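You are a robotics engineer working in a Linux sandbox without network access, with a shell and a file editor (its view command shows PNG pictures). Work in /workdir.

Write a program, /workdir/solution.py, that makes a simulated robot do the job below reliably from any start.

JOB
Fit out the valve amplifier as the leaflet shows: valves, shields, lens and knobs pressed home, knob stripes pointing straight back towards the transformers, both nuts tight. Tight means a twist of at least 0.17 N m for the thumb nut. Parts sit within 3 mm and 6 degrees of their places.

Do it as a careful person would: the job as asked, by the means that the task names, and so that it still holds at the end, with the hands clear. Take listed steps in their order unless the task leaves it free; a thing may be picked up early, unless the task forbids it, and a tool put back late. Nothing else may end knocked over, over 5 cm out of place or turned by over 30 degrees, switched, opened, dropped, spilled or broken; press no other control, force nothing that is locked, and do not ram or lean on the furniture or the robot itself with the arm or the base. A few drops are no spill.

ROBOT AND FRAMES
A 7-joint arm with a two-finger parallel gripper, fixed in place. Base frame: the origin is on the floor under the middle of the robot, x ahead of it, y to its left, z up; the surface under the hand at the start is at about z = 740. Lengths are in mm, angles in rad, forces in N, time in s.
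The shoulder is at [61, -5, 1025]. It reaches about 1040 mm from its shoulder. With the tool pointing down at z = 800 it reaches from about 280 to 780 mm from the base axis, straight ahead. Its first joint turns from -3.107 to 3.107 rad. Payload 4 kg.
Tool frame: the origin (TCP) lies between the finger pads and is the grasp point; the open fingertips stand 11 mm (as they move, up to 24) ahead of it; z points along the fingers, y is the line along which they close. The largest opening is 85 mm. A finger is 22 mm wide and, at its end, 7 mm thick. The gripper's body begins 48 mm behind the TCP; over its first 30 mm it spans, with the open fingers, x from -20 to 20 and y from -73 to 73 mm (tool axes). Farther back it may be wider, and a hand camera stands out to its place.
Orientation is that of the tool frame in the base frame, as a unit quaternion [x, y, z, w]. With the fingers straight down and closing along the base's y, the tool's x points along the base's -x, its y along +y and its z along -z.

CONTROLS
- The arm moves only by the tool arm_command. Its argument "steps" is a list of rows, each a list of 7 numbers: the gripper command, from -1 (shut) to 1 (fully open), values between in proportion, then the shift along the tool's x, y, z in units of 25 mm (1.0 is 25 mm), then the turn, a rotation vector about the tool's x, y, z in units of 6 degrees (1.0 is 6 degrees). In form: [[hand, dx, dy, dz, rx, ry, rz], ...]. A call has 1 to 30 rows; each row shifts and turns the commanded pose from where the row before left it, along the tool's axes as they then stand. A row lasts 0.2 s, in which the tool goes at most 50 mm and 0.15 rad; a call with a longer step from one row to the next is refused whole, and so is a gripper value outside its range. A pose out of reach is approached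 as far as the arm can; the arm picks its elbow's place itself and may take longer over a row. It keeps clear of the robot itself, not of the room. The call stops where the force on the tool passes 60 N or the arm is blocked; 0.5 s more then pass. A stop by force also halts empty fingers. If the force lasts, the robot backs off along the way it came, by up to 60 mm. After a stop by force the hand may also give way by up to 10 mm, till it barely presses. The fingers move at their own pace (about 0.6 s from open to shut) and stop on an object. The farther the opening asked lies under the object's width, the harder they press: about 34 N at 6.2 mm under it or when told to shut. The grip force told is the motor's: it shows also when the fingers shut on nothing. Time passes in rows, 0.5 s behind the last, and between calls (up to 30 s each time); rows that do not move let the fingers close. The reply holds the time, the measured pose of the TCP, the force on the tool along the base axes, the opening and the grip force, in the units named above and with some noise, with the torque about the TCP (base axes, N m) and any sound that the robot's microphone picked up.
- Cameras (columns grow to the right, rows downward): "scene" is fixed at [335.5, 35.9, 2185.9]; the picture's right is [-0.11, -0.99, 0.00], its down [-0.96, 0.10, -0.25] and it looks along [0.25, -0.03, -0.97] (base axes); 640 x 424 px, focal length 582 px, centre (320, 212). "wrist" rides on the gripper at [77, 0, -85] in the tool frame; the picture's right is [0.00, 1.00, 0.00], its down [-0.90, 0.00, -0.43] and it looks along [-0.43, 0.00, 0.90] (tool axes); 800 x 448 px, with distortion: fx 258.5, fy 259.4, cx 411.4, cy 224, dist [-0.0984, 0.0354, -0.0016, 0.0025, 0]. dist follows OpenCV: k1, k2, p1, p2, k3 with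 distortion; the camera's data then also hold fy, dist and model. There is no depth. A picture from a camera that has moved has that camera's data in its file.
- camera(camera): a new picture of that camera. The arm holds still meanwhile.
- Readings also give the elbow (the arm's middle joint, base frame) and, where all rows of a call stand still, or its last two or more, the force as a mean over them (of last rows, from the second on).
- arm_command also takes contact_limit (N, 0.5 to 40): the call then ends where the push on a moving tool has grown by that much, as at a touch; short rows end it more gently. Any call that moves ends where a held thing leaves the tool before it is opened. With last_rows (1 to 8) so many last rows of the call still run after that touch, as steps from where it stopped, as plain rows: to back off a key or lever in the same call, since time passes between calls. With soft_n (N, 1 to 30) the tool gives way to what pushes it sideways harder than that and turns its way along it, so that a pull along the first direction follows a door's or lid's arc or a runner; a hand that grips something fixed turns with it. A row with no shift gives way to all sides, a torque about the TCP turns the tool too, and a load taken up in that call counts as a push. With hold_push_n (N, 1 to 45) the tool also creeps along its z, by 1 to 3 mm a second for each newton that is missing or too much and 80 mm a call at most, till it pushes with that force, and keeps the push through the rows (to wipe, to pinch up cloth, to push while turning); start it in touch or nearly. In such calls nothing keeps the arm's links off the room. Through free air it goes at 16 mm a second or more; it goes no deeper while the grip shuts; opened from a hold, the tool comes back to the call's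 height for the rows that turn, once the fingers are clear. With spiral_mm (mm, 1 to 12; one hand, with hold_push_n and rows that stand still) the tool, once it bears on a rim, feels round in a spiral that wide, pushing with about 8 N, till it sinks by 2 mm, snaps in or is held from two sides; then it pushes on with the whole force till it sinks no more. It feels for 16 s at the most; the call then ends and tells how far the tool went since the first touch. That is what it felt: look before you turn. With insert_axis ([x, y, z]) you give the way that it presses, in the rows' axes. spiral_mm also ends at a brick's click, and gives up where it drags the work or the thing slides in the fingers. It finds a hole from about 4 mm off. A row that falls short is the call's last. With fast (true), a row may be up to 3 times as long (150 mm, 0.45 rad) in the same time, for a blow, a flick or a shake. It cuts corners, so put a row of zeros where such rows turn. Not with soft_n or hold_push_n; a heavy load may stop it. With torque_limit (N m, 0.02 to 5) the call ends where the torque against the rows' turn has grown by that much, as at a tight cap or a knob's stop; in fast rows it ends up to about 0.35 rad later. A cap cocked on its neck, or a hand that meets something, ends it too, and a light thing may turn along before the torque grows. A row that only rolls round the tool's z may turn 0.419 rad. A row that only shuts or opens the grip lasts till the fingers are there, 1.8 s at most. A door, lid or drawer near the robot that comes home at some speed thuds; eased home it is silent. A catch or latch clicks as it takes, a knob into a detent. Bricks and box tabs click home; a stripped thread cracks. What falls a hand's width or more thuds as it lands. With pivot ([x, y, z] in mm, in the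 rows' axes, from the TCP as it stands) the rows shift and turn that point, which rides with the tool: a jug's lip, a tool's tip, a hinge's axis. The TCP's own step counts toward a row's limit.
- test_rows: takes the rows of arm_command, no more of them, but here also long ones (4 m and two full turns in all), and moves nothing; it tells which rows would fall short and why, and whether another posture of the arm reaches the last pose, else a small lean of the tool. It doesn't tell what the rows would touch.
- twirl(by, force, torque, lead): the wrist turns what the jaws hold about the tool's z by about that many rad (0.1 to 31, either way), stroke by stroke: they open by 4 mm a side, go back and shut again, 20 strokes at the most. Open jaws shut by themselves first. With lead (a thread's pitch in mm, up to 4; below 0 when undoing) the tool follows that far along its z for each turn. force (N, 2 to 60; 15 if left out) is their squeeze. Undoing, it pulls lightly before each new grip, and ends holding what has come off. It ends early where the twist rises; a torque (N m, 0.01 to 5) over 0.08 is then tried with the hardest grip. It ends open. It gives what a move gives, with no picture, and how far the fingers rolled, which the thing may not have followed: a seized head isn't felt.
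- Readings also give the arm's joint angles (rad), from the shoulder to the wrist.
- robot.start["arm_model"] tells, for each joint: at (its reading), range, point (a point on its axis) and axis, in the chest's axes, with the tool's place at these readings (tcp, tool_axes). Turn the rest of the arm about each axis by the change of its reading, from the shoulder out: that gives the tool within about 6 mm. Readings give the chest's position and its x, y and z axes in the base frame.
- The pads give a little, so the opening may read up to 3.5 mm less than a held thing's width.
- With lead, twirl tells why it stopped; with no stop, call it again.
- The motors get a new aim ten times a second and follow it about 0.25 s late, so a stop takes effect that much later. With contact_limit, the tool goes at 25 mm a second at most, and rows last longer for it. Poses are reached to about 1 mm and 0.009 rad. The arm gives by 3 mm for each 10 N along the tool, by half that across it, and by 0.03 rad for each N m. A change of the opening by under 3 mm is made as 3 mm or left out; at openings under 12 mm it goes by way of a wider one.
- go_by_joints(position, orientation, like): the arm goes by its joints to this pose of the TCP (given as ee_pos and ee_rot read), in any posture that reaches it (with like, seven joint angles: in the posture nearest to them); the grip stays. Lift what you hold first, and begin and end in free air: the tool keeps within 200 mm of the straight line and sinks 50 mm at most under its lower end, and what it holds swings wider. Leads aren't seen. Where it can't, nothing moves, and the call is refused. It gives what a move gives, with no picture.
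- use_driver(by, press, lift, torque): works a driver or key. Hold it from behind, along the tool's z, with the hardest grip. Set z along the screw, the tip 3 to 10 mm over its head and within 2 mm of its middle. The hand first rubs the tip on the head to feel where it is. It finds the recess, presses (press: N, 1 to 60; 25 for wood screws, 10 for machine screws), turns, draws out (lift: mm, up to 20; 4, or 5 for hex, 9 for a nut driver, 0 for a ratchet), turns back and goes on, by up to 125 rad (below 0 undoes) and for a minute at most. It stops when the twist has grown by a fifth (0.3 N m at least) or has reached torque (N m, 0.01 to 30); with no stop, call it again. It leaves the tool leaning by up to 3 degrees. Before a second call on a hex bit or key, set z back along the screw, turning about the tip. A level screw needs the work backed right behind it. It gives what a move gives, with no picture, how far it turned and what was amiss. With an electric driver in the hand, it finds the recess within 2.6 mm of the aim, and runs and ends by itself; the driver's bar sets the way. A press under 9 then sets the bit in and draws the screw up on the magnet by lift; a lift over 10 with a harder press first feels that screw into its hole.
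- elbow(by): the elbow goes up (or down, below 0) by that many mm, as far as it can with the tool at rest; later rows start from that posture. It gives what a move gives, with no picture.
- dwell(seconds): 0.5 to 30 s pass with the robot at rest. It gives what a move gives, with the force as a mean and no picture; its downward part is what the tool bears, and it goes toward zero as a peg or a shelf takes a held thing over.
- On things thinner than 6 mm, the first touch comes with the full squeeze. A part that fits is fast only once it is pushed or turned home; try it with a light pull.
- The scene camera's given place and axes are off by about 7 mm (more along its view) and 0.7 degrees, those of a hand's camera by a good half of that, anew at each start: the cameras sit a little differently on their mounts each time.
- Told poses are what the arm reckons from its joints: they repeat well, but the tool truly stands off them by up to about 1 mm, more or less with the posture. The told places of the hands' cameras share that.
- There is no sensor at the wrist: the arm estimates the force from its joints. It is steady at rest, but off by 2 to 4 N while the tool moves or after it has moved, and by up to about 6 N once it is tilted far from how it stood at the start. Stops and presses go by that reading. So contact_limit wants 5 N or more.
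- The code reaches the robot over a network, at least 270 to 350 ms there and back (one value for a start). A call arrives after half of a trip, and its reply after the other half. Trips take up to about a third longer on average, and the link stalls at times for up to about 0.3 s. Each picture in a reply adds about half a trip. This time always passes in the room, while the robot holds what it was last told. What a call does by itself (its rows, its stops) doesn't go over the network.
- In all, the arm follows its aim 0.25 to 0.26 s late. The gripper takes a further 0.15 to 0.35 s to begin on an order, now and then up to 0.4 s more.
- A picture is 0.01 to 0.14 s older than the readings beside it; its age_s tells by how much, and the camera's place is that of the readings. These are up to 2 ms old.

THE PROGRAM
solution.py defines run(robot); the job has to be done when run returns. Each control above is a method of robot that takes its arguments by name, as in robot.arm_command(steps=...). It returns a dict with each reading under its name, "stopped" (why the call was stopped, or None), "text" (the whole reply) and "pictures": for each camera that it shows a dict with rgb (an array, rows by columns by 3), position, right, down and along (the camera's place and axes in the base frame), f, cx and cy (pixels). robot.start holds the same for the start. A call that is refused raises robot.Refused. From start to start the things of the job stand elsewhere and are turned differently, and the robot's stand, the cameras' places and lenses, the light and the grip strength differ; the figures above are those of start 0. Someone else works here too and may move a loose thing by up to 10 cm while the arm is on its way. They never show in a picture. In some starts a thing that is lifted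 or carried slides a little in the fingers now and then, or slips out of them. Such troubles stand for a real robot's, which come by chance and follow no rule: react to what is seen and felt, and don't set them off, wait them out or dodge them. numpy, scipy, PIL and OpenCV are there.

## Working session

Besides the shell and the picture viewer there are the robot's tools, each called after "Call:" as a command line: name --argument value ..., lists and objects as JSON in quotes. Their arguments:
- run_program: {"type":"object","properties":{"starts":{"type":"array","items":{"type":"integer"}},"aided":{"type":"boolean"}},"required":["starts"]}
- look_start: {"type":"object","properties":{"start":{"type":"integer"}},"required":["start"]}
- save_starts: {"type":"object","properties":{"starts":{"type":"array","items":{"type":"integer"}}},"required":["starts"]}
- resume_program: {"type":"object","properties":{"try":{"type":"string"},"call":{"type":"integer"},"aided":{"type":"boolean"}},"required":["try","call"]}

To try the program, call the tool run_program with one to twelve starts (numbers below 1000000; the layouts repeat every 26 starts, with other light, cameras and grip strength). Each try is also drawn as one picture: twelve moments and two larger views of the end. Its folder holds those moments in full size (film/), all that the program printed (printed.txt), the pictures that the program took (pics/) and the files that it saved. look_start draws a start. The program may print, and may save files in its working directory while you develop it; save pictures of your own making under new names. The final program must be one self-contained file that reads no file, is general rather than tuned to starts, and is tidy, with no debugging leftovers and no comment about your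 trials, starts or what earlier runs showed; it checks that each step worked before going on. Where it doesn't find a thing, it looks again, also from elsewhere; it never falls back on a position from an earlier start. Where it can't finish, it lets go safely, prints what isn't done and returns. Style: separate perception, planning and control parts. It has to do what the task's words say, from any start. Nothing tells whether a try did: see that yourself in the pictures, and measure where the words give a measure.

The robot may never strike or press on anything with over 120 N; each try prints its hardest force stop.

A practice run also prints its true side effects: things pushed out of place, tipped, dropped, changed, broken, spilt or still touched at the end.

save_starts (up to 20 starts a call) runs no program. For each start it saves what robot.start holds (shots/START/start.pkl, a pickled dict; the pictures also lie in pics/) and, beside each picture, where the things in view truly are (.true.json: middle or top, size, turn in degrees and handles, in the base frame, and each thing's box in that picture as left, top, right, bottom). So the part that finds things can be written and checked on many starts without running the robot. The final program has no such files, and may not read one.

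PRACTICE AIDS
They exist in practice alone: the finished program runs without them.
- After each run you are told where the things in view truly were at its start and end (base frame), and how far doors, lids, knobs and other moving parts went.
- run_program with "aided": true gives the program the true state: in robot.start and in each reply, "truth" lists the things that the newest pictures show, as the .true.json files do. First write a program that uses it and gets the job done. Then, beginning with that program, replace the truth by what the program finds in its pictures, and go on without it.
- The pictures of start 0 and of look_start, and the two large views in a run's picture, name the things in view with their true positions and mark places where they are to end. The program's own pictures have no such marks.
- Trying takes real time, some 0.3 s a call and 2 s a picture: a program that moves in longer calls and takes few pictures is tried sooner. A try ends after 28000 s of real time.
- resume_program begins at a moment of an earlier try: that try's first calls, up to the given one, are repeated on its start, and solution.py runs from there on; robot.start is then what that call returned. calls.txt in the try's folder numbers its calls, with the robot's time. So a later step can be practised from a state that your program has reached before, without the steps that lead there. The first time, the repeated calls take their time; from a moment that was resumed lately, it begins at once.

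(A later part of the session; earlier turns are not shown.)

```bash
cd /workdir && ls && cat runs/052_start61/say.txt | tail -80
```

```text
__pycache__
dev
lib.py
pics
runs
shots
solution.py
src
start0
tmp
263 small valve (-15, -42) fit [414. 321.] 0 5.3
269   seen 0.79 moved 3.0 0 None
274   gap -0.1 off [0.7 0.3 0.3]
282   touch [-0.8 -0.2  8.6]
288    push 16 7.9
289   press [ 1.  -0.1  0.9] True
292 valve shield (-75, -42) fit [423. 177.] 0 4.9
297   seen 0.71 moved 1.5 3 None
302   gap -0.1 off [0.2 0.4 0.3]
309   touch [ 0.6 -0.   2.3]
314    push 20 1.5
315   press [-0.1  0.2  0.8] True
318 valve shield (45, -42) fetch [785. 404.] 0 2.8
323   seen 0.78 moved 1.6 5 None
328   gap -0.1 off [-0.8 -0.2 -0.4]
333   laid [ 0.2  0.2 -1.1]
336 valve shield (45, -42) fit [434. 301.] 0 4.8
342   seen 0.84 moved 2.5 1 None
347   gap -1.0 off [ 0.4 -0.5 -0.1]
354   touch [ 0.1  0.6 -0. ]
359    push 21 1.2
360   press [ 0.6  0.2 -1.1] True
363 valve shield (-15, -42) shove [880. 250.] 0 0
371   seen 0.68 moved 1.1 6 None
378   shoved [-0.2  1.1  4.8]
388 valve shield (-15, -42) shove [868. 261.] 0 0
392   seen 0.82 moved 0.4 0 None
401   shoved [0.  0.6 2.6]
411 valve shield (-15, -42) fetch [857. 272.] 0 9.6
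416   seen 0.85 moved 0.4 1 None
420   gap -28.5 off [0.6 0.5 0.4]
431 valve shield (-15, -42) shove [909. 263.] 0 0
435   seen 0.85 moved 0.3 2 None
443   shoved [0.3 0.4 3.6]
454 valve shield (-15, -42) shove [898. 272.] 0 0
458   seen 0.82 moved 0.2 0 None
466   shoved [-0.2 -1.5  2.3]
476 valve shield (-15, -42) shove [887. 279.] 0 0
480   seen 0.90 moved 0.6 3 None
485   shoved [ 0.3 -0.8 -0.2]
496 valve shield search
525 valve shield (-15, -42) fetch [918. 328.] 0 5.6
529   seen 0.79 moved 2.0 1 None
534   gap -0.1 off [-0.1  0.2 -0.4]
536   lost 0.0 [883. 322. 966.]
544 valve shield (-15, -42) shove [988. 265.] 0 0
548   seen 0.83 moved 1.2 3 None
557   shoved [ 0.8 -0.1  3.3]
574 valve shield (-15, -42) shove [976. 272.] 0 0
578   seen 0.86 moved 1.1 175 None
587   shoved [0.3 0.  3. ]
602 valve shield (-15, -42) shove [963. 279.] 0 0
606   seen 0.90 moved 1.4 3 None
614   shoved [-0.3  0.2  2. ]
629 valve shield (-15, -42) shove [960. 281.] 0 0
633   seen 0.89 moved 1.3 3 None
642   shoved [-0.6  0.7  2.2]
657 valve shield (-15, -42) shove [973. 276.] 0 0
661   seen 0.89 moved 1.0 3 None
670   shoved [-0.5  0.7  2.5]
685 valve shield search
714 valve shield (-15, -42) shove [972. 276.] 0 0
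718   seen 0.90 moved 1.2 0 None
727   shoved [-0.2  0.3  2.4]
742 valve shield (-15, -42) shove [960. 283.] 0 0
746   seen 0.89 moved 1.2 175 None
755   shoved [-0.  -0.5  1.9]
770 valve shield (-15, -42) shove [960. 283.] 0 0
774   seen 0.90 moved 1.2 176 None
783   shoved [-0.1 -1.2  3. ]
798 valve shield (-15, -42) shove [941. 293.] 0 0
803   seen 0.34 moved 4.0 8 None
818 valve shield (-15, -42) shove [941. 293.] 0 0
822   seen 0.89 moved 1.2 1 None
831   shoved [-0.   0.3  2. ]
842 valve shield (-15, -42) fetch [925. 302.] 0 8.1
847   seen 0.79 moved 0.7 4 None
851   gap -28.5 off [ 0.2  0.9 -0.3]
865 valve shield search
peak MB 429
```

```bash
cd /workdir && cat src/c3_planner.py
```

```text
class Planner:
    """Chooses holds and ways for the hand."""

    def __init__(self, kin):
        self.kin = kin
        self.mishaps = []       # poses of the tool at which a hold went wrong

    def pulled_in(self, pose):
        """A pose moved towards the robot as far as is needed for easy reach."""
        wrist = pose.p - self.kin.hand * pose.axis - self.kin.shoulder
        excess = np.linalg.norm(wrist[:2]) - math.sqrt(EASY_REACH ** 2 - wrist[2] ** 2)
        return pose.shifted(-unit(wrist * [1, 1, 0]) * max(excess, 0))

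    def ill_fame(self, tool):
        """The added cost of a hold that is much like some that went wrong."""
        return 1.5 * sum(np.linalg.norm(tool.p - pose.p) < 25 and np.trace(tool.R.T @ pose.R) > 2.9
                         for pose in self.mishaps)

    def trouble_at(self, point):
        """A measure of how hard it is to work at a point: by what went wrong there, and by its distance."""
        return (sum(np.linalg.norm(point - pose.p) < 70 for pose in self.mishaps) // 3
                + np.linalg.norm(point - self.kin.shoulder) / 1000)

    def in_reach(self, holds, rise):
        """The holds from which the tool can rise so far, with a cost for working near the end of the reach."""
        p, z = (np.reshape(v, (-1, 3)) for v in ([h.tool.p for h in holds], [h.tool.axis for h in holds]))
        stretch = np.array([self.kin.stretch(p + up * Z, z) for up in (0, rise)])
        return [replace(hold, cost=hold.cost + max(most - 700, 0) / 25 + self.ill_fame(hold.tool))
                for hold, least, most in zip(holds, stretch.min(axis=0), stretch.max(axis=0))
                if least > 300 and most < self.kin.reach - 1]

    def forearm_is_clear(self, room, postures):
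        joints = self.kin.forward(postures)[2]
        points = joints[:, 5, None] + np.linspace(0, 1, 8)[:, None] * (joints[:, 3] - joints[:, 5])[:, None]
        return bool(np.all(points[..., 2] - 55 > room.at(points, 40)))

    def usable(self, holds, width, room, near, spares=(14, 10, 6)):
        """The holds that have room for the hand, with their openings, postures and full costs, roughly best first."""
        for batch in itertools.batched(sorted(holds, key=lambda hold: hold.cost), 150):
            found = []
            batch = list(itertools.compress(batch, hand_is_clear(room, [hold.tool for hold in batch], width)))
            for spare, roomy, cost in zip(spares, (True, False, False), (0, 0.6, 1.5)):
                clear = np.all([hand_is_clear(room, [hold.tool.shifted(way_out(hold.tool) * back) for hold in batch],
                                              width + spare, roomy) for back in (0, 12)], axis=0)
                for hold in itertools.compress(batch, clear):
                    posture, effort = self.kin.posture(hold.tool, near)
                    if posture is not None:
                        found.append(Hold(hold.tool, hold.cost + cost + effort, width + spare, posture))
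                batch = list(itertools.compress(batch, ~clear))
            yield from sorted(found, key=lambda hold: hold.cost)

    def add_way(self, hold, room, rise, load=None):
        """Finds the way from a hold up to the travelling height; False if something is in it."""
        low = hold.tool.shifted(way_out(hold.tool) * rise)
        highest = [up for up in np.arange(0, TRAVEL_Z - low.p[2], 10)
                   if up == 0 or self.kin.stretch(low.p + up * Z, low.axis) < EASY_REACH + 10][-1]
        straight = self.pulled_in(low.shifted((TRAVEL_Z - low.p[2]) * Z))
        backed = [self.pulled_in(straight.shifted(-back * unit(low.axis * [1, 1, 0]))) for back in (60, 120)]
        knees = [low.shifted(up * Z) for up in (highest, min(highest, 60), 0)]
        for knee, top in itertools.product(knees, [straight] + backed):
            poses = [between(a, b, share) for a, b in ((low, knee), (knee, top)) for share in np.linspace(0, 1, 14)]
            if (hand_is_clear(room, poses, hold.opening).all() and hand_is_clear(room, [top], FULL_OPENING, True)[0]
                    and (not load or stays_over(room, poses[15:], load.points(4.0), 2, 1).all())
                    and self.kin.posture(top)[0] is not None):
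                hold.way = [low, knee, top]
                return self.forearm_is_clear(room, hold.posture)
        return False

    def grips(self, part, room, near, like, to_fit=False, slant=math.inf):
        """Usable holds of a part, roughly from the best on.

        They come from the side of its top, within a slant; if like is a pose, they are turned much like it.
        """
        frames = [R for R in grip_frames(part)
                  if angle_between(R[:, 2], -part.pose.axis) < slant and (not like or np.trace(R.T @ like.R) > 2.94)]
        return self.usable(self.in_reach(grip_options(part, frames, to_fit), LIFT), part.kind.width, room, near)

    def releases(self, load, targets, room, rise, near):
        """Usable holds that have a load at one of the targets, which are (pose, cost) pairs; the best first."""
        holds = [Hold(target @ load.pose.inverse(), cost) for target, cost in targets]
        return list(self.usable(self.in_reach(holds, rise), load.kind.width, room, near))

    def transfer(self, grips, targets, room, rise, breadth):
        """The cheapest transfer by one of the (hold, part) pairs to a pose that targets gives for its load, or None."""
        plans = []
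        for count, (grip, part) in enumerate(grips):
            best = min((plan.cost for plan in plans), default=math.inf)
            if count > 40 * breadth or len(plans) > 3 * breadth or (count > 10 and grip.cost > best):
                break
            load = Part(part.kind, grip.tool.inverse() @ part.pose)
            releases = self.releases(load, targets(load), room, rise, grip.posture)
            if releases and self.add_way(grip, room, LIFT, load):
                plans += [Transfer(grip, release, load) for release in releases[:3]]
        plans.sort(key=lambda plan: plan.cost)
        return next((plan for plan in plans if self.add_way(plan.release, room, rise, plan.load)), None)

    def fitting(self, bench, part, place, near, like=None):
        """A transfer of a part straight to its place, or None."""
        room = bench.room(without=[part, bench.fitted.get((SMALL, place))])
        seats = [(bench.seat(part.kind, place, yaw), 0.0) for yaw in part.kind.yaws]
        grips = ((grip, part) for grip in self.grips(part, room, near, like, to_fit=True))
        return self.transfer(grips, lambda _: seats, room, part.kind.rise, 40)

    def screwing(self, bench, place, near):
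        """The most upright hold from which the wrist can screw a nut down its stud, or None."""
        room, nut = bench.room(without=[bench.fitted.get((NUT, place))]), bench.seat(NUT, place).p
        outward = heading(bearing(nut - self.kin.shoulder))
        for lean in np.radians(np.arange(0, 20, 1.0)):
            z = outward * math.sin(lean) - Z * math.cos(lean)
            tip = nut + z * (NUT.top - 2 - 23 * math.sin(lean))
            frames = axes_from(z, outward) @ turn(Z, degrees_range(150, 30))
            holds = [Hold(Pose(R, tip - z * fingertip(NUT.width))) for R in frames]
            for hold in self.usable(self.in_reach(holds, 6), NUT.width, room, near, spares=(14, 14)):
                if self.add_way(hold, room, 16):
                    return hold
        return None

    def free_spots(self, bench, room, count):
        """Spots in easy reach with the most bare table round them."""
        points = room.grid(TABLE_Z, 10.0)
        bare = (room.at(points, 8) < TABLE_Z + 1) & bench.on_table(points, 10)
        space = cv2.distanceTransform(bare.astype(np.uint8), cv2.DIST_L2, 5) * 10
        distance = np.linalg.norm((points - self.kin.shoulder)[..., :2], axis=-1)
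        merit = (np.minimum(space, 110) - 0.3 * np.abs(distance - 480)
                 - 0.02 * np.linalg.norm(points - bench.amp.p, axis=-1))
        for _ in range(count):
            spot = points.reshape(-1, 3)[merit.argmax()]
            merit[np.linalg.norm(points - spot, axis=-1) < 120] = -np.inf
            yield spot

    def laying_down(self, bench, load, spots, room, slope=0.0, tipped=UPRIGHT):
        """Poses in which a load may be let go at these spots, with the fingers just clear of the table.

        Each comes with a cost for how far the load then sinks. A valve or shield has its top towards the robot,
        raised by a slope; a part on its side lies crosswise, so that it can be taken from either end.
        """
        kind, lies, targets = load.kind, load.kind.lying or tipped == ON_SIDE, []
        body, pads = surface(kind, 2.0)[0], load.pose.inverse()(pad_corners(kind.width))
        spin = Pose(turn(Y, -slope) @ turn(Z, -bearing(load.pose.R[2])) if lies else np.eye(3), np.zeros(3))
        offsets = np.radians([-90, -70, 70, 90]) if tipped == ON_SIDE else degrees_range(90 if lies else 165, 30)
        for spot, offset in itertools.product(spots, offsets):
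            pose = resting_pose(kind, *spot[:2], bearing(self.kin.shoulder - spot) + offset, tipped) @ spin
            lowest = pose(body)[:, 2].min()
            gap = np.clip(lowest - pose(pads)[:, 2].min() + 2.5, 1, 13)
            if room.at(pose(body), 8).max() < TABLE_Z + 1 and bench.on_table(pose(body), 20).all():
                targets.append((pose.shifted(Z * (TABLE_Z + gap - lowest)), 0.3 * (gap - 1)))
        return targets

    def putting_down(self, bench, load, near):
        """Holds that lay a load on a free spot, as flat as the grip allows."""
        room = bench.room()
        spots = list(self.free_spots(bench, room, 4))
        for slope in np.radians([0, 15, 30, 45, 60]):
            releases = self.releases(load, self.laying_down(bench, load, spots, room, slope), room, LIFT, near)
            yield from itertools.islice((hold for hold in releases if self.add_way(hold, room, LIFT, load)), 3)

    def gathering_grips(self, part, room, full_room, near, like):
        """Wide holds, askew to a part or off its middle, that bring it into line as the fingers shut.

        Each comes with the part as it then lies.
        """
        sideways = unit(np.cross(Z, part.spine if part.kind.long else part.pose.p - self.kin.shoulder))
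        moves = [(skew, 0) for skew in (12, 24, 36, 45)] * part.kind.long
        moves += itertools.product((0, 12, -12) if part.kind.long else (0,), (10, 20))
        for sign, (skew, offset) in itertools.product((1, -1), moves):
            pose = part.pose.turned(Z * math.radians(sign * skew), part.pose.p).shifted(sign * offset * sideways)
            moved = Part(part.kind, pose)
            points = moved.points(4.0)
            if np.any(room.at(points) > points[:, 2] + 3):
                continue
            for grip in itertools.islice(self.grips(moved, room, near, like), 100):
                tools = [grip.tool.shifted(way_out(grip.tool) * back) for back in (0, 12)]
                swept = itertools.takewhile(lambda opening: hand_is_clear(room, tools, opening).all(),
                                            np.arange(grip.opening, FULL_OPENING, 5))
                opening = next((wider for opening, wider in itertools.pairwise(swept)
                                if hand_is_clear(full_room, tools, opening).all()), None)
                if opening and straddles(grip.tool, opening, part):
                    yield replace(grip, opening=opening, cost=grip.cost + abs(skew) / 14 + offset / 8), moved

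    def fetching(self, bench, part, near, like=None):
        """A transfer of a part to where it is easy to take, or None; if it can, it turns a tipped part back."""
        room = bench.room(without=[part])
        spots = list(self.free_spots(bench, room, 2))

        def plan(grips, tipped=part.tipped):
            return self.transfer(grips, lambda load: self.laying_down(bench, load, spots, room, 0, tipped),
                                 room, LIFT, 10)

        if part.tipped:
            grips = self.grips(part, room, near, like, slant=part.tipped * math.pi / 2 - 0.5)
            righting = plan(((grip, part) for grip in grips), part.tipped - 1)
            if righting:
                return righting
        plans = [plan((grip, part) for grip in self.grips(part, room, near, like))]
        if not plans[0] or plans[0].grip.cost > 7:
            grips = self.gathering_grips(part, room, bench.room(), near, like)
            plans.append(plan(sorted(grips, key=lambda grip: grip[0].cost)))
        return min(filter(None, plans), key=lambda plan: plan.cost, default=None)

    def useful_shifts(self, bench, part, room):
        """Shifts over the table that leave a part easier to take, as (merit, direction, length, on top).

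        A pushed part may slip off the fingers anywhere, so a way that leads through a worse spot counts for less.
        A drag on top is short but can be repeated, so it is judged by where two of them lead.
        """
        grid = plane_grid(Pose(np.eye(3), part.pose.p), 300, 300, 4.0).reshape(-1, 3)
        heights = np.where(bench.on_table(grid), room.at(grid) - TABLE_Z, 40)
        points, wanted = grid[heights > 3], 22 + 0.6 * heights[heights > 3].clip(0, 120)
        for offset in degrees_range(180, 15)[1:]:
            direction, lengths = heading(bearing(part.spine) + offset), np.arange(0, 151, 5.0)
            shifts = np.outer(lengths, direction)
            gaps = gaps_round(part, shifts, points)
            far = np.linalg.norm((part.pose.p + shifts - self.kin.shoulder)[:, :2], axis=1)
            trouble = (np.maximum(wanted - gaps, 0).max(axis=1, initial=0) / 25
                       + np.maximum(30 - gaps.min(axis=1, initial=30), 0) / 25 + np.maximum(far - 650, 0) / 70)
            free = np.logical_and.accumulate(np.all(gaps > np.minimum(gaps[0], 3) - 3, axis=1))
            gains = np.where(free, trouble[0] - trouble - lengths / 300, 0)
            askew = abs(math.sin(2 * offset)) if part.kind.lying else 0
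            merits = gains * (1 - 0.6 * askew) / (1 + 3 * (np.maximum.accumulate(trouble) - trouble[0]))
            for on_top, most in ((False, 150), (False, 50), (True, 30)):
                best = merits[lengths <= most].argmax()
                if gains[best] > 0.1 and not on_top:
                    yield merits[best], direction, lengths[best], False
                elif gains[best] > 0.1 and part.kind.lying:
                    yield 0.6 * merits[best], direction, min(lengths[best], 15), True

    def holds_on_top(self, part, along, opening):
        """Holds with the shut fingers, or with one of the open ones, on a lying part this far from its middle."""
        top = part.pose(along * Z) + part.kind.width / 2 * Z
        frames = shoving_frames(bearing(top - self.kin.shoulder), 3, 90)
        return self.in_reach([Hold(Pose(R, top - lowest_spot(R, opening, side)), cost)
                              for R, cost in frames for side in ((1, -1) if opening else (0,))], LIFT)

    def holds_behind(self, part, point, direction, full_room):
        """Holds with the shut fingers low over the table, close behind a point of a part."""
        holds, behind = [], []
        low = TABLE_Z + 0.5 * part.kind.radius if part.kind.lying else max(TABLE_Z + 3, point[2] - 9)
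        for R, cost in shoving_frames(bearing(point - self.kin.shoulder), 5, 45):
            height = low - lowest_spot(R, 0, 0)[2]
            nose = R[:, 2] * min((point[2] - height) / R[2, 2], fingertip(0))
            holds.append(Hold(Pose(R, point - nose).at_height(height), cost))
        holds = self.in_reach(holds, 0)
        for back in part.kind.radius + np.arange(10, 70, 4):
            tools = [hold.tool.shifted(-direction * back) for hold in holds]
            clear = hand_is_clear(full_room, tools, 0)
            behind += [Hold(tool.shifted(-2 * direction), hold.cost + back / 50)
                       for hold, tool in itertools.compress(zip(holds, tools), clear)]
            holds = list(itertools.compress(holds, ~clear))
        return self.in_reach(behind, LIFT)

    def guard_swings(self, guard, room):
        """Pulls off the guard's middle that swing one end towards the robot, as (point, direction, length)."""
        across = unit(np.cross(Z, guard.spine))
        direction = across * np.sign(across @ (self.kin.shoulder - guard.pose.p))
        nearer = guard.spine * np.sign(guard.spine @ (self.kin.shoulder - guard.pose.p))
        pivot = guard.pose.p - GUARD_REST_BLOCKS[1][0] * nearer
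        for angle, along in itertools.product(np.radians([40, 28, 16]), (40, 100)):
            swung = Part(GUARD, guard.pose.turned(unit(np.cross(nearer, direction)) * angle, pivot))
            if room.at(swung.points(4.0), 3).max() <= TABLE_Z + GUARD_REST_HEIGHT:
                point = guard.pose.p + along * nearer
                yield point, direction, np.linalg.norm(point - pivot) * math.tan(angle)

    def shoving(self, bench, part, near):
        """A shove that leaves a part on the table easier to take, or None."""
        if part.on_deck:
            return None
        room, full_room = bench.room(without=[part]), bench.room()

        def best(holds, opening, room):
            return list(itertools.islice(self.usable(holds, opening, room, near, (0, 0)), 40))

        @functools.cache
        def starts_on_top(along):
            return [hold for opening in (0, 40, 80)
                    for hold in best(self.holds_on_top(part, along, opening), opening, room)]

        def pushes(point, direction, length):
            for start in best(self.holds_behind(part, point, direction, full_room), 0, full_room):
                free = stays_over(full_room, [start.tool.shifted(direction * run) for run in range(50)],
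                                  hand_points(0)[0], 0, 0)
                if not free.all():
                    yield start, direction * (length + free.argmin()), False

        def drags(direction, length):
            for run, share in itertools.product((2.2 * length, 1.4 * length), (0, -0.2, 0.2, -0.4, 0.4, -0.55, 0.55)):
                along = share * part.kind.top
                if abs(along + run * direction @ part.spine) < 0.82 * part.kind.top:   # at its end it would tip up
                    yield from ((start, direction * run, True) for start in starts_on_top(along))

        ways = [pushes(*swing) for swing in self.guard_swings(part, room)] if part.kind is GUARD else []
        ways += [drags(direction, length) if on_top else pushes(part.pose.p, direction, length) for
                 _, direction, length, on_top in sorted(self.useful_shifts(bench, part, room), key=lambda way: -way[0])]
        for start, run, on_top in itertools.chain(*ways):
            path = [start.tool.shifted(run * share) for share in np.linspace(0, 1, 12)]
            end = Hold(path[-1], 0.0, start.opening, self.kin.posture(path[-1], start.posture)[0])
            if (end.posture is not None and hand_is_clear(room, path, start.opening).all()
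                    and self.add_way(start, full_room, LIFT) and self.add_way(end, room, LIFT)):
                return Shove(start, end, on_top)
        return None

    def poses_along(self, start, goal, count):
        """The tool's poses as the joints turn evenly from one posture to another."""
        p, R, _, _ = self.kin.forward(np.linspace(start, goal, count))
        return list(map(Pose, R, p))

    def swing_is_clear(self, start, goal, room, opening, load):
        """True if the arm keeps well away from everything on its way from one posture to another."""
        poses = self.poses_along(start, goal, 25)[1:-1]
        clouds = [*hand_points(round(opening))] + ([load.points(4.0)] if load else [])
        return (all(stays_over(room, poses, points, 14, 9).all() for points in clouds)
                and self.forearm_is_clear(room, np.linspace(start, goal, 25)[1:-1]))

    def route(self, start, goal, room, opening, load):
        """Postures to swing through from one posture to another, each swing fairly straight; or None."""
        lean_back, bend = np.eye(7)[1], np.eye(7)[3]
        for back, folded in ((0, 0), (0.15, 0), (0.2, 0.3), (0.35, 0.3), (0.45, 0.6)):
            detour = folded * bend - back * lean_back
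            stops = [start, *(np.linspace(start, goal, 7)[[1, 5]] + detour if back else []), goal]
            if all(self.swing_is_clear(a, b, room, opening, load) for a, b in itertools.pairwise(stops)):
                return [q for a, b in itertools.pairwise(stops) for q in self.straight_swings(a, b)]
        return None

    def straight_swings(self, start, goal):
        p = np.array([pose.p for pose in self.poses_along(start, goal, 9)])
        if np.linalg.norm(p - np.linspace(p[0], p[-1], 9), axis=1).max() < 110 and p[:, 2].min() > p[::8, 2].min() - 30:
            return [goal]
        middle = (start + goal) / 2
        return self.straight_swings(start, middle) + self.straight_swings(middle, goal)
```

```bash
cd /workdir && cat src/e_job.py
```

```text
# ======================================================================================
# The job
# ======================================================================================

ATTEMPTS = 18               # for each place
TIGHT = 0.25                # N m
THREAD_PITCH = 1.0
LIGHT_PUSH, TRIAL_PUSH, SPIRAL_PUSH, FULL_PUSH = 8.0, 12.0, 28.0, 36.0
MOST_SLIDE = 12.0           # how far a part may give way in the fingers while it is pressed


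class Unfinished(Exception):
    """The job cannot go on."""


class Job:
    def __init__(self, robot):
        self.arm = Arm(robot)
        self.planner = Planner(Kinematics(robot.start))
        self.correction = np.zeros(6)
        self.bench = None
        self.load = None            # the held part, in the tool frame
        self.taken_by = None        # the hold in which it was picked up
        self.fetched = set()        # parts that were laid on a free spot
        self.to_do = [kind for kind in LEAFLET_ORDER for _ in kind.places]

    def say(self, *words):
        print(*words)

    # ---- Getting about and looking ----

    def room(self):
        return self.bench.room() if self.bench else HeightMap(np.zeros(3))

    def travel(self, pose, near=None):
        """Swings through free air to a pose; False if there is no way."""
        kin, arm, room = self.planner.kin, self.arm, self.room()
        goal, _ = kin.posture(pose, *((arm.joints, 1.0) if near is None else (near, 5.0)))
        if goal is None or not hand_is_clear(room, [pose], arm.gap, roomy=True)[0]:
            return False
        if np.linalg.norm(pose.p - arm.pose.p) < 60 and np.abs(goal - arm.joints).max() < 0.3:
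            return arm.follow([pose])
        route = self.planner.route(arm.joints, goal, room, arm.gap, self.load)
        if not route:
            self.say("  no route", arm.joints.round(1), goal.round(1))
        for posture in route or ():
            way = self.planner.poses_along(arm.joints, posture, 12)[1:]
            way[-1] = pose if posture is goal else way[-1]
            if not arm.swing(way, posture):
                return False
        return bool(route) and np.linalg.norm(pose.p - arm.pose.p) < 8

    def go_over(self, hold):
        return self.travel(hold.way[-1], hold.posture)

    def shoot(self):
        return View(self.arm.picture(), self.arm.gap, self.correction)

    def look_from(self, poses):
        self.arm.set_opening(FULL_OPENING)
        return [self.shoot() for pose in poses if self.travel(self.planner.pulled_in(pose))]

    def sight_amplifier(self, pose):
        """The amplifier's rough pose, or None, and the view of it; a doubtful match gets a second look."""
        score, rough, views = 0.0, None, self.look_from([pose])
        if views:
            score, rough = find_amplifier(views[0])
        if 0.45 < score < 0.65 and 300 < np.linalg.norm(rough.p[:2]) < 950:
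            views = self.look_from([overview_of(rough.p)]) or views
            score, rough = find_amplifier(views[0])
        return rough if score > 0.56 else None, views

    def find_bench(self):
        """Finds the amplifier and what stands round it, and learns how the camera is mounted."""
        for attempt, pose in enumerate(overview_poses()):
            rough, views = self.sight_amplifier(pose)
            if not rough:
                continue
            views += self.look_from([*calibration_poses(rough, 0.3 * attempt), *survey_poses(rough, 0.03 * attempt)])
            amp, correction = calibrate(views, rough) or (None, None)
            leaflet = amp and find_leaflet(views, amp)
            if leaflet:
                self.correction = correction
                self.bench = Bench(amp, leaflet, fit_riser(views, leaflet), find_rack(views, amp, 560, 178))
                self.note_parts(views, amp.p, 640)
                self.bench.strangers = map_strangers(views, self.bench)
                return
        raise Unfinished("the amplifier and its leaflet were not found")

    def check_amplifier(self):
        """Looks whether the amplifier still stands where it did."""
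        amp = follow_amplifier(self.look_from(calibration_poses(self.bench.amp, 0)), self.bench.amp)
        self.say("  amp", amp and (amp.p - self.bench.amp.p).round(2), amp and round(math.degrees(wrap(bearing(amp.R[:, 0]) - bearing(self.bench.amp.R[:, 0]))), 2))
        if amp:
            self.bench.move_amplifier(amp)

    def note_parts(self, views, centre, half, spare=()):
        """Looks anew for the loose parts round a centre; a known part that no view could show is kept.

        Of a spare kind one more is sought than is missing, as something else may have been taken for it.
        """
        bench, room = self.bench, self.bench.room()
        expected = [part for part in bench.loose if np.abs(part.pose.p - centre)[:2].max() < half - 60
                    and best_views(part.pose.p, views, 1, room.clear_sight)]
        bench.loose = [part for part in bench.loose if part not in expected]
        bench.loose += find_parts(views, bench, [*bench.missing(), *spare], centre, half, expected)
        bench.guard_rest = bench.guard_rest or next((part.pose for part in bench.loose if part.kind is GUARD), None)

    def look_round(self, point):
        views, rack = self.look_from(poses_over(point)), self.bench.rack
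        if views and rack and np.linalg.norm(rack.p - point) < 200:
            self.bench.rack = find_rack(views, rack, 40, 16) or rack
        self.note_parts(views, point, 200)

    def search(self, attempt, spare):
        """Looks over the whole table anew; what is still missing may lie on the deck or stand on its end."""
        bench = self.bench
        views = self.look_from(survey_poses(bench.amp, 0.13 * (attempt % 3 - 1)))
        self.note_parts(views, bench.amp.p, 760, spare)
        if bench.missing() or spare:
            views += self.look_from(deck_poses(bench.amp))
            for find in (find_fallen, find_on_end):
                bench.loose += find(views, bench, [*bench.missing(), *spare])

    # ---- Taking a part ----

    def back_out(self, hold):
        """Goes from where the tool is, at or near a hold, up the hold's way."""
        low = self.arm.pose.shifted(way_out(hold.tool) * max(hold.way[0].p[2] - self.arm.pose.p[2], 0))
        self.arm.follow([low], 10.0)
        self.arm.follow([pose for pose in hold.way[1:] if pose.p[2] > low.p[2] or pose is hold.way[-1]])

    def look_closely(self, part, hold):
        """Goes most of the way to a hold and notes where the part lies; False if it is not about where it was.

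        If the hand hides the part from here, the look before has to do.
        """
        arm = self.arm
        arm.set_opening(FULL_OPENING)
        if not self.go_over(hold):
            self.planner.mishaps.append(hold.tool)
            return False
        views, way = [self.shoot()], stand_off(hold, 65)
        if not hand_is_clear(self.room(), way, FULL_OPENING, roomy=True).all():
            arm.set_opening(hold.opening)
        if not arm.follow(way[1:]):
            self.planner.mishaps.append(hold.tool)
            self.back_out(hold)
            return False
        views.append(self.shoot())
        if max(view.share_shown(part.points(4.0)) for view in views) < 0.5:
            seen = part
        else:
            seen = fit_part(GUARD, part.pose, views) if part.kind is GUARD else examine(part, views, self.bench)
        moved = np.linalg.norm(seen.pose.p - part.pose.p)
        self.say(f"  seen {seen.score:.2f} moved {moved:.1f} {math.degrees(angle_between(seen.pose.axis, part.pose.axis)):.0f}", seen.note and np.round(seen.note, 2))
        if self.bench.believes(seen) and moved < 12:
            tipped, part.pose, part.score = part.tipped, seen.pose, seen.score
            if part.tipped == tipped:
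                return True
        self.planner.mishaps.append(hold.tool)
        self.back_out(hold)
        self.look_round(part.pose.p)
        return False

    def enter(self, hold):
        """Goes from over a hold into it; False if something is in the way."""
        arm = self.arm
        arm.set_opening(hold.opening)
        if not arm.follow([pose for pose in hold.way[1:2] if pose.p[2] < arm.pose.p[2]] + hold.way[:1], 12.0):
            return False
        arm.settle(hold.way[0])
        return arm.feel_to(hold.tool)

    def take(self, part, plan, replan):
        """Picks a part up; gives the plan as fitted to a close look, or None."""
        if not self.look_closely(part, plan.grip):
            return None
        arm, rough, plan = self.arm, plan, replan(plan.grip.tool)
        if not plan or plan.cost > rough.cost + 2.5:
            self.say("  plan lost")
            self.planner.mishaps.append(rough.grip.tool)
            self.back_out(rough.grip)
            return None
        if self.enter(plan.grip):
            tool = arm.pose
            if part.flat:
                arm.follow([plan.grip.tool.shifted(-1.6 * Z)])
            arm.set_opening(0)
            self.say(f"  gap {arm.gap - part.kind.width:.1f} off", (tool.p - plan.grip.tool.p).round(1))
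            if arm.holds(part.kind):
                self.bench.loose.remove(part)
                self.load, self.taken_by = plan.load, plan.grip
            else:
                arm.set_opening(plan.grip.opening)
        else:
            self.say("  touched", (arm.pose.p - plan.grip.tool.p).round(1))
        if not self.load:
            self.planner.mishaps.append(plan.grip.tool)
        self.back_out(plan.grip)
        if self.still_holding():
            return plan
        self.look_round(part.pose.p)
        return None

    def still_holding(self):
        if self.load and not self.arm.holds(self.load.kind):
            self.say("  lost", self.arm.gap, self.arm.pose.p.round())
            self.load = None
        return self.load is not None

    def carry(self, release):
        """Takes the held part over a release; False if it was lost on the way or has swung in the fingers.

        The pads touch the rectifier's bulge in two points only, so that is the one part that can swing far.
        """
        if not self.go_over(release) or not self.still_holding():
            return False
        tool = self.arm.pose
        swung = self.load.kind is RECTIFIER and swung_pose(tool @ self.load.pose, tool.R[:, 1], self.shoot())
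        if swung:
            self.say("  swung", round(math.degrees(angle_between(swung.axis, (tool @ self.load.pose).axis))))
            self.load = Part(RECTIFIER, tool.inverse() @ swung)
        return not swung

    # ---- Moving a part to where it is easier to take ----

    def lay_down(self, release):
        """Lays the held part on the table; True if it was let go there."""
        arm = self.arm
        if not self.carry(release):
            return False
        lowered = arm.lower(release)
        if lowered:
            arm.feel_to(release.tool.shifted(-2 * Z), 5)
            self.say("  laid", (arm.pose.p - release.tool.p).round(1))
        laid = self.still_holding() and lowered
        if laid:
            part = Part(self.load.kind, release.tool @ self.load.pose)
            part.pose, self.load = come_to_rest(part, self.bench.supports()), None
            arm.set_opening(release.opening)
            self.bench.loose.append(part)
            self.fetched.add(part)
        self.back_out(release)
        return laid

    def put_away_load(self):
        """Lays the held part, if there is one, on a free spot, or else back where it lay."""
        attempt = 0
        while self.still_holding():
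            if attempt == ATTEMPTS:
                raise Unfinished("there is no room to lay a part down")
            releases = self.planner.putting_down(self.bench, self.load, self.arm.joints)
            release = next(itertools.islice(releases, attempt, None), self.taken_by)
            if self.lay_down(release):
                self.look_round(release.tool.p)
            attempt += 1

    def fetch(self, part, plan):
        plan = self.take(part, plan, lambda like: self.planner.fetching(self.bench, part, self.arm.joints, like))
        if plan and self.lay_down(plan.release) and plan.grip.opening > part.kind.width + 15:
            self.look_round((plan.release.tool @ plan.load.pose).p)

    def shove(self, part, plan):
        arm, before = self.arm, part.pose.p
        if not self.look_closely(part, plan.start):
            return
        start, end = (plan.start.shifted(part.pose.p - before), plan.end.shifted(part.pose.p - before))
        run = end.tool.p - start.tool.p
        if self.enter(start.shifted(8 * plan.on_top * Z)):
            if plan.on_top:
                arm.drag(start.tool, run)
            else:
                arm.feel_to(end.tool, 12)
        if np.linalg.norm(arm.pose.p - start.tool.p) < np.linalg.norm(arm.pose.p - end.tool.p):
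            self.planner.mishaps.append(start.tool)
        self.say("  shoved", (arm.pose.p - end.tool.p).round(1))
        self.back_out(end.shifted((arm.pose.p - end.tool.p) * [1, 1, 0]))
        self.look_round(before + run / 2)

    # ---- Fitting a part ----

    def soundings(self, kind, lines):
        """Sets the held part down along one upright line of the tool after another.

        Yields the line, the force read in free air, and how far over its seat the part stands.
        """
        arm, seat = self.arm, lines[0].p[2]
        hover, arm.sounds = arm.pose.p[2], ""
        for line in lines:
            arm.follow([arm.pose.at_height(hover), line.at_height(hover)])
            arm.settle(line.at_height(hover))
            unloaded = arm.force[2]
            arm.feel_to(line.at_height(seat - 8), 6)
            self.say("  touch", (arm.pose.p - lines[0].p).round(1))
            if not self.still_holding():
                return
            yield line, unloaded, arm.pose.p[2] - seat
            hover = max(seat + kind.rim + 5, arm.pose.p[2] + 4)

    def press_home(self, kind, release):
        """Finds the hole or the collar under the held part and presses it home; True if it snapped."""
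        arm, seat, bottomed = self.arm, release.p[2], 0
        spirals = [4, 6, 8] if kind.rubs else []
        for line, unloaded, short in self.soundings(kind, probing_lines(release, kind)):
            arm.press_down(line, unloaded, FULL_PUSH if short < 5 else TRIAL_PUSH, FULL_PUSH, seat - MOST_SLIDE)
            self.say("  press", (arm.pose.p - release.p).round(1), arm.snapped)
            if spirals and not arm.snapped and arm.pose.p[2] > seat + 6:
                arm.spiral_in(spirals.pop(0), SPIRAL_PUSH)
                self.say("  spiral", (arm.pose.p - release.p).round(1), arm.snapped)
            bottomed += arm.pose.p[2] < seat + 5
            if arm.snapped or bottomed == 2 or arm.pose.p[2] < seat - 0.7 * MOST_SLIDE:
                break
        return arm.snapped

    def set_on_studs(self, kind, release):
        """Lowers the held guard or nut over the studs; True if it went down over them."""
        arm, lines, highest = self.arm, probing_lines(release, kind), None
        for line, unloaded, short in self.soundings(kind, lines[:7] + lines):
            if highest is None or short < highest - 0.5:
                arm.press_down(line, unloaded, LIGHT_PUSH, LIGHT_PUSH, release.p[2] - 4)
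                short = arm.pose.p[2] - release.p[2]
                self.say("  press", (self.arm.pose.p - release.p).round(1), False)
            highest = max(short, highest or short)
            if short < (max(4, highest - 13) if kind is GUARD else max(7.5, highest - 3)):
                return True
        return False

    def stripe_error(self, place):
        """How far the stripe of the knob in the fingers is turned from straight back, or None if it is not seen."""
        seat = self.bench.seat(KNOB, place, KNOB.yaws[0])
        seen = stripe_pose(Pose(seat.R, self.arm.pose(self.load.pose.p)), self.shoot(), 60)
        self.say("  stripe", seen and round(math.degrees(wrap(bearing(seen.R[:, 0]) - bearing(seat.R[:, 0]))), 1))
        return seen and wrap(bearing(seen.R[:, 0]) - bearing(seat.R[:, 0]))

    def slip_on_shaft(self, release):
        """Finds the shaft under the held knob; gives the force read in free air, or None if it is not found."""
        arm, on_shaft, spirals = self.arm, release.p[2] + 6, [4, 6, 8]
        for line, unloaded, _ in self.soundings(KNOB, probing_lines(release, KNOB)):
            if arm.pose.p[2] > on_shaft:
                arm.press_down(line, unloaded, LIGHT_PUSH, LIGHT_PUSH, on_shaft)
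                self.say("  press", (arm.pose.p - release.p).round(1), False)
            if arm.pose.p[2] > on_shaft and spirals:
                arm.spiral_in(spirals.pop(0), LIGHT_PUSH)
                self.say("  spiral", (arm.pose.p - release.p).round(1), arm.snapped)
            if arm.pose.p[2] <= on_shaft:
                return unloaded
        return None

    def fit_knob(self, place, release):
        """Slips the held knob on its shaft, turns its stripe straight back and presses it home; True if it snapped."""
        arm, shaft = self.arm, self.bench.seat(KNOB, place).p
        error = self.stripe_error(place)
        unloaded = None if error is None else self.slip_on_shaft(release.turned(-Z * error, shaft))
        if unloaded is None:
            return False
        for _ in range(5):
            error = self.stripe_error(place)
            if error is None or arm.snapped:
                break
            if abs(error) < math.radians(1.7):
                arm.press_down(arm.pose, unloaded, FULL_PUSH, FULL_PUSH, release.p[2] - MOST_SLIDE)
                break
            arm.twist(-error, shaft)
        self.say("  press", (arm.pose.p - release.p).round(1), arm.snapped)
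        return arm.snapped

    def straddle_nut(self, place):
        """Brings the open fingers round a nut that sits on its stud; gives the hold."""
        for _ in range(4):
            hold = self.planner.screwing(self.bench, place, self.arm.joints)
            if not hold:
                break
            if self.go_over(hold):
                if self.enter(hold):
                    return hold
                self.back_out(hold)
            self.planner.mishaps.append(hold.tool)
        raise Unfinished("a nut on its stud could not be taken hold of")

    def tighten(self, place):
        """Screws down a nut that sits on its stud."""
        arm, hold, confirmed = self.arm, self.straddle_nut(place), 0
        for _ in range(25):
            confirmed = confirmed + 1 if arm.screw_down(6, TIGHT, THREAD_PITCH) else 0
            self.say("  twirl", (arm.pose.p - hold.tool.p).round(1), confirmed, arm.text.split("fingers rolled")[-1].split())
            if arm.gap < NUT.width + 6:
                arm.set_opening(hold.opening)
            rolled = axes_from(hold.tool.axis, arm.pose.R[:, 0])
            if confirmed == 2:
                break
            arm.settle(Pose(rolled, hold.tool.p))
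        self.back_out(replace(hold, way=[Pose(rolled, pose.p) for pose in hold.way]))
        if confirmed < 2:
            raise Unfinished("a nut did not get tight")

    def seat(self, kind, place, release):
        """Brings the held part from over its place on to it; True if it got there."""
        if not self.arm.lower(release):
            self.say("  touched on the way down", (self.arm.pose.p - release.tool.p).round(1))
            return False
        if kind in (GUARD, NUT):
            return self.set_on_studs(kind, release.tool)
        return self.fit_knob(place, release.tool) if kind is KNOB else self.press_home(kind, release.tool)

    def install(self, part, place, plan):
        arm, kind = self.arm, part.kind
        plan = self.take(part, plan, lambda like: self.planner.fitting(self.bench, part, place, arm.joints, like))
        if not plan or not self.carry(plan.release):
            return
        seated = self.seat(kind, place, plan.release)
        if seated:
            self.bench.fitted[kind, place] = Part(kind, plan.release.tool @ plan.load.pose)
            self.load = None
            arm.set_opening(plan.release.opening)
        elif self.still_holding():
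            self.planner.mishaps.append(plan.release.tool)
        self.back_out(plan.release)
        if not seated:
            self.put_away_load()
            self.check_amplifier()
        elif kind is NUT:
            self.tighten(place)

    # ---- The whole job ----

    def moves(self, kind, place, shove_first):
        """Moves that would bring a place a step nearer to being filled, the most promising first."""
        planner, bench, near = self.planner, self.bench, self.arm.joints
        parts = sorted((part for part in bench.loose if part.kind is kind),
                       key=lambda part: (part not in self.fetched, planner.trouble_at(part.pose.p)))
        last_resorts = []
        if parts and shove_first:
            yield self.shove, parts[0], planner.shoving(bench, parts[0], near)
        for part in parts:
            direct = None if part.tipped or part.on_deck else planner.fitting(bench, part, place, near)
            if direct and (direct.cost < 8 or part in self.fetched):
                yield self.install, part, place, direct
            fetch = planner.fetching(bench, part, near) if part.tipped or part not in self.fetched else None
            if fetch and fetch.grip.cost < 10:
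                yield self.fetch, part, fetch
            last_resorts += [(self.install, part, place, direct), (self.fetch, part, fetch)]
        for part in parts:
            yield self.shove, part, planner.shoving(bench, part, near)
        yield from last_resorts

    def fill(self, kind, place):
        setbacks = 0
        for attempt in range(ATTEMPTS):
            missing, mishaps = len(self.bench.missing()), len(self.planner.mishaps)
            moves = self.moves(kind, place, shove_first=setbacks % 3 == 2)
            action, *arguments = next((move for move in moves if move[-1]), [None])
            if action:
                self.say(kind.name, place, {"install": "fit"}.get(action.__name__, action.__name__), arguments[0].pose.p[:2].round(), arguments[0].tipped, round(getattr(arguments[-1], "cost", 0), 1))
                action(*arguments)
                self.put_away_load()
            if (kind, place) in self.bench.fitted:
                return
            setbacks = setbacks + 1 if len(self.planner.mishaps) > mishaps else 0
            if not action or len(self.bench.missing()) > missing or attempt % 6 == 5:
                self.say(f"{kind.name} search")
                self.search(attempt, [] if action or kind in self.bench.missing() else [kind])
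        raise Unfinished(f"a {kind.name} could not be found or fitted")

    def work(self):
        self.find_bench()
        for kind in LEAFLET_ORDER:
            for place in sorted(kind.places, key=lambda place: -np.linalg.norm(self.bench.seat(kind, place).p[:2])):
                self.fill(kind, place)
                self.to_do.remove(kind)

    def let_go(self):
        """Rises clear of everything and lays down what is still held."""
        self.arm.feel_to(self.planner.pulled_in(self.arm.pose.at_height(max(self.arm.pose.p[2], TRAVEL_Z))), 15)
        self.put_away_load()


def run(robot):
    job = Job(robot)
    for step in (job.work, job.let_go):
        try:
            step()
        except (Unfinished, robot.Refused) as reason:
            print("Stopped:", reason)
    if job.to_do:
        print("Not fitted:", ", ".join(kind.name for kind in job.to_do))
    else:
        print("All parts are fitted and both nuts are tight.")
```

```bash
cd /workdir && cat src/d_control.py
```

```text
# ======================================================================================
# Control
# ======================================================================================


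class Arm:
    """Sends moves to the robot and keeps its latest readings."""

    def __init__(self, robot):
        self.robot = robot
        self.opening = FULL_OPENING
        self.sounds = ""
        self.note(robot.start)

    def note(self, reply):
        """Keeps a reply's readings; False if its call was stopped."""
        self.pose = Pose(Rotation.from_quat(reply["ee_rot"]).as_matrix(), reply["ee_pos"])
        self.joints = np.array(reply["joint angles"])
        self.gap, self.force = reply["finger_gap"], np.array(reply["wrist_force"])
        self.text = reply.get("text", "")
        self.sounds += "".join(line for line in self.text.splitlines() if line.startswith("heard"))
        return not reply.get("stopped")

    def row(self, shift=(0, 0, 0), rotation=(0, 0, 0)):
        return [self.opening / FULL_OPENING * 2 - 1, *(float(v) / 25 for v in shift),
                *(math.degrees(v) / 6 for v in rotation)]

    def rows(self, start, goal, step):
        rotation = Rotation.from_matrix(start.R.T @ goal.R).as_rotvec()
        shift = goal.p - start.p
        count = math.ceil(max(np.linalg.norm(shift) / step, np.linalg.norm(rotation) / 0.12, 1))
        frames = start.R @ Rotation.from_rotvec(np.outer(np.arange(count) / count, rotation)).as_matrix()
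        return [self.row(R.T @ shift / count, rotation / count) for R in frames]

    def run_rows(self, rows, **options):
        return all(self.note(self.robot.arm_command(steps=rows[first:first + 30], **options))
                   for first in range(0, len(rows), 30))

    def follow(self, poses, step=25.0, **options):
        """Moves in straight lines through some poses; False if the move was stopped."""
        legs = itertools.pairwise([self.pose, *poses])
        return self.run_rows([row for start, goal in legs for row in self.rows(start, goal, step)], **options)

    def settle(self, goal):
        """Takes out what is left between the tool and a pose that it has all but reached."""
        if np.linalg.norm(goal.p - self.pose.p) > 0.5 or np.trace(goal.R.T @ self.pose.R) < 3 - 0.005 ** 2:
            self.follow([goal], 10.0)

    def feel_to(self, goal, limit=8.0):
        """Moves slowly to a pose; False if the tool touched something first."""
        return self.follow([goal], 4.0, contact_limit=limit)

    def lower(self, hold):
        """Comes down a hold's way with a part in the fingers; False if something was touched."""
        return self.follow(hold.way[1::-1], 10.0, contact_limit=10.0)

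    def swing(self, way, posture):
        """Goes by the joints to the last of some poses, or through them all if that is refused; False if stopped."""
        try:
            return self.note(self.robot.go_by_joints(position=way[-1].p.tolist(), like=posture.tolist(),
                                                     orientation=Rotation.from_matrix(way[-1].R).as_quat().tolist()))
        except self.robot.Refused:
            self.say("  refused", self.joints.round(1), posture.round(1))
            return self.follow(way)

    def set_opening(self, opening):
        if opening != self.opening:
            self.opening = float(opening)
            self.run_rows([self.row()])

    def holds(self, kind):
        return kind.width - 4.5 < self.gap < kind.width + 2.5

    @property
    def snapped(self):
        return "snap" in self.sounds

    def press_down(self, line, unloaded, least, most, floor):
        """Pushes the held part down a line, harder as it yields, till it snaps home; then eases off.

        The arm bends under a push, so each short step also steers the tool back to the line.
        """
        aim, touch = self.pose, self.pose.p[2]
        for _ in range(16):
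            step = line.at_height(self.pose.p[2] - 3)
            aim = aim @ self.pose.inverse() @ step
            if not self.follow([step]):
                return
            enough = min(least + 8 * (touch - self.pose.p[2]), most)
            if self.snapped or self.force[2] - unloaded > enough or self.pose.p[2] < floor:
                break
        self.say("   push", round(self.force[2] - unloaded), round(touch - self.pose.p[2], 1))
        self.run_rows(self.rows(aim, self.pose, 25.0))

    def spiral_in(self, width, force):
        """Feels round on a rim for the hole, and presses the held part into it."""
        self.run_rows([self.row()] * 2, hold_push_n=force, spiral_mm=width, insert_axis=(-Z @ self.pose.R).tolist())

    def twist(self, angle, about):
        """Turns the held part about the upright through a point."""
        pivot = self.pose.inverse()(about).tolist()
        self.run_rows([self.row(rotation=Z @ self.pose.R * angle / 4)] * 4, pivot=pivot)

    def drag(self, touch, by):
        """Comes down to bear lightly on what it touches at about a pose, moves level, and rises again."""
        for depth in (3, 5, 7):
            self.follow([touch.shifted(-depth * Z)], 1.5)
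            if self.pose.p[2] > touch.p[2] - depth + 1.2:
                break
        self.follow([self.pose.shifted(by)], 3.0)
        self.follow([self.pose.shifted(10 * Z)], 2.0)

    def screw_down(self, angle, torque, pitch):
        """Turns a nut clockwise by about this angle, and ends open; True if the twist rose to the torque."""
        self.note(self.robot.twirl(by=angle, force=15, torque=torque, lead=pitch))
        self.opening = self.gap
        return "rose to the torque" in self.text

    def picture(self):
        return self.robot.camera(camera="wrist")["pictures"]["wrist"]
```

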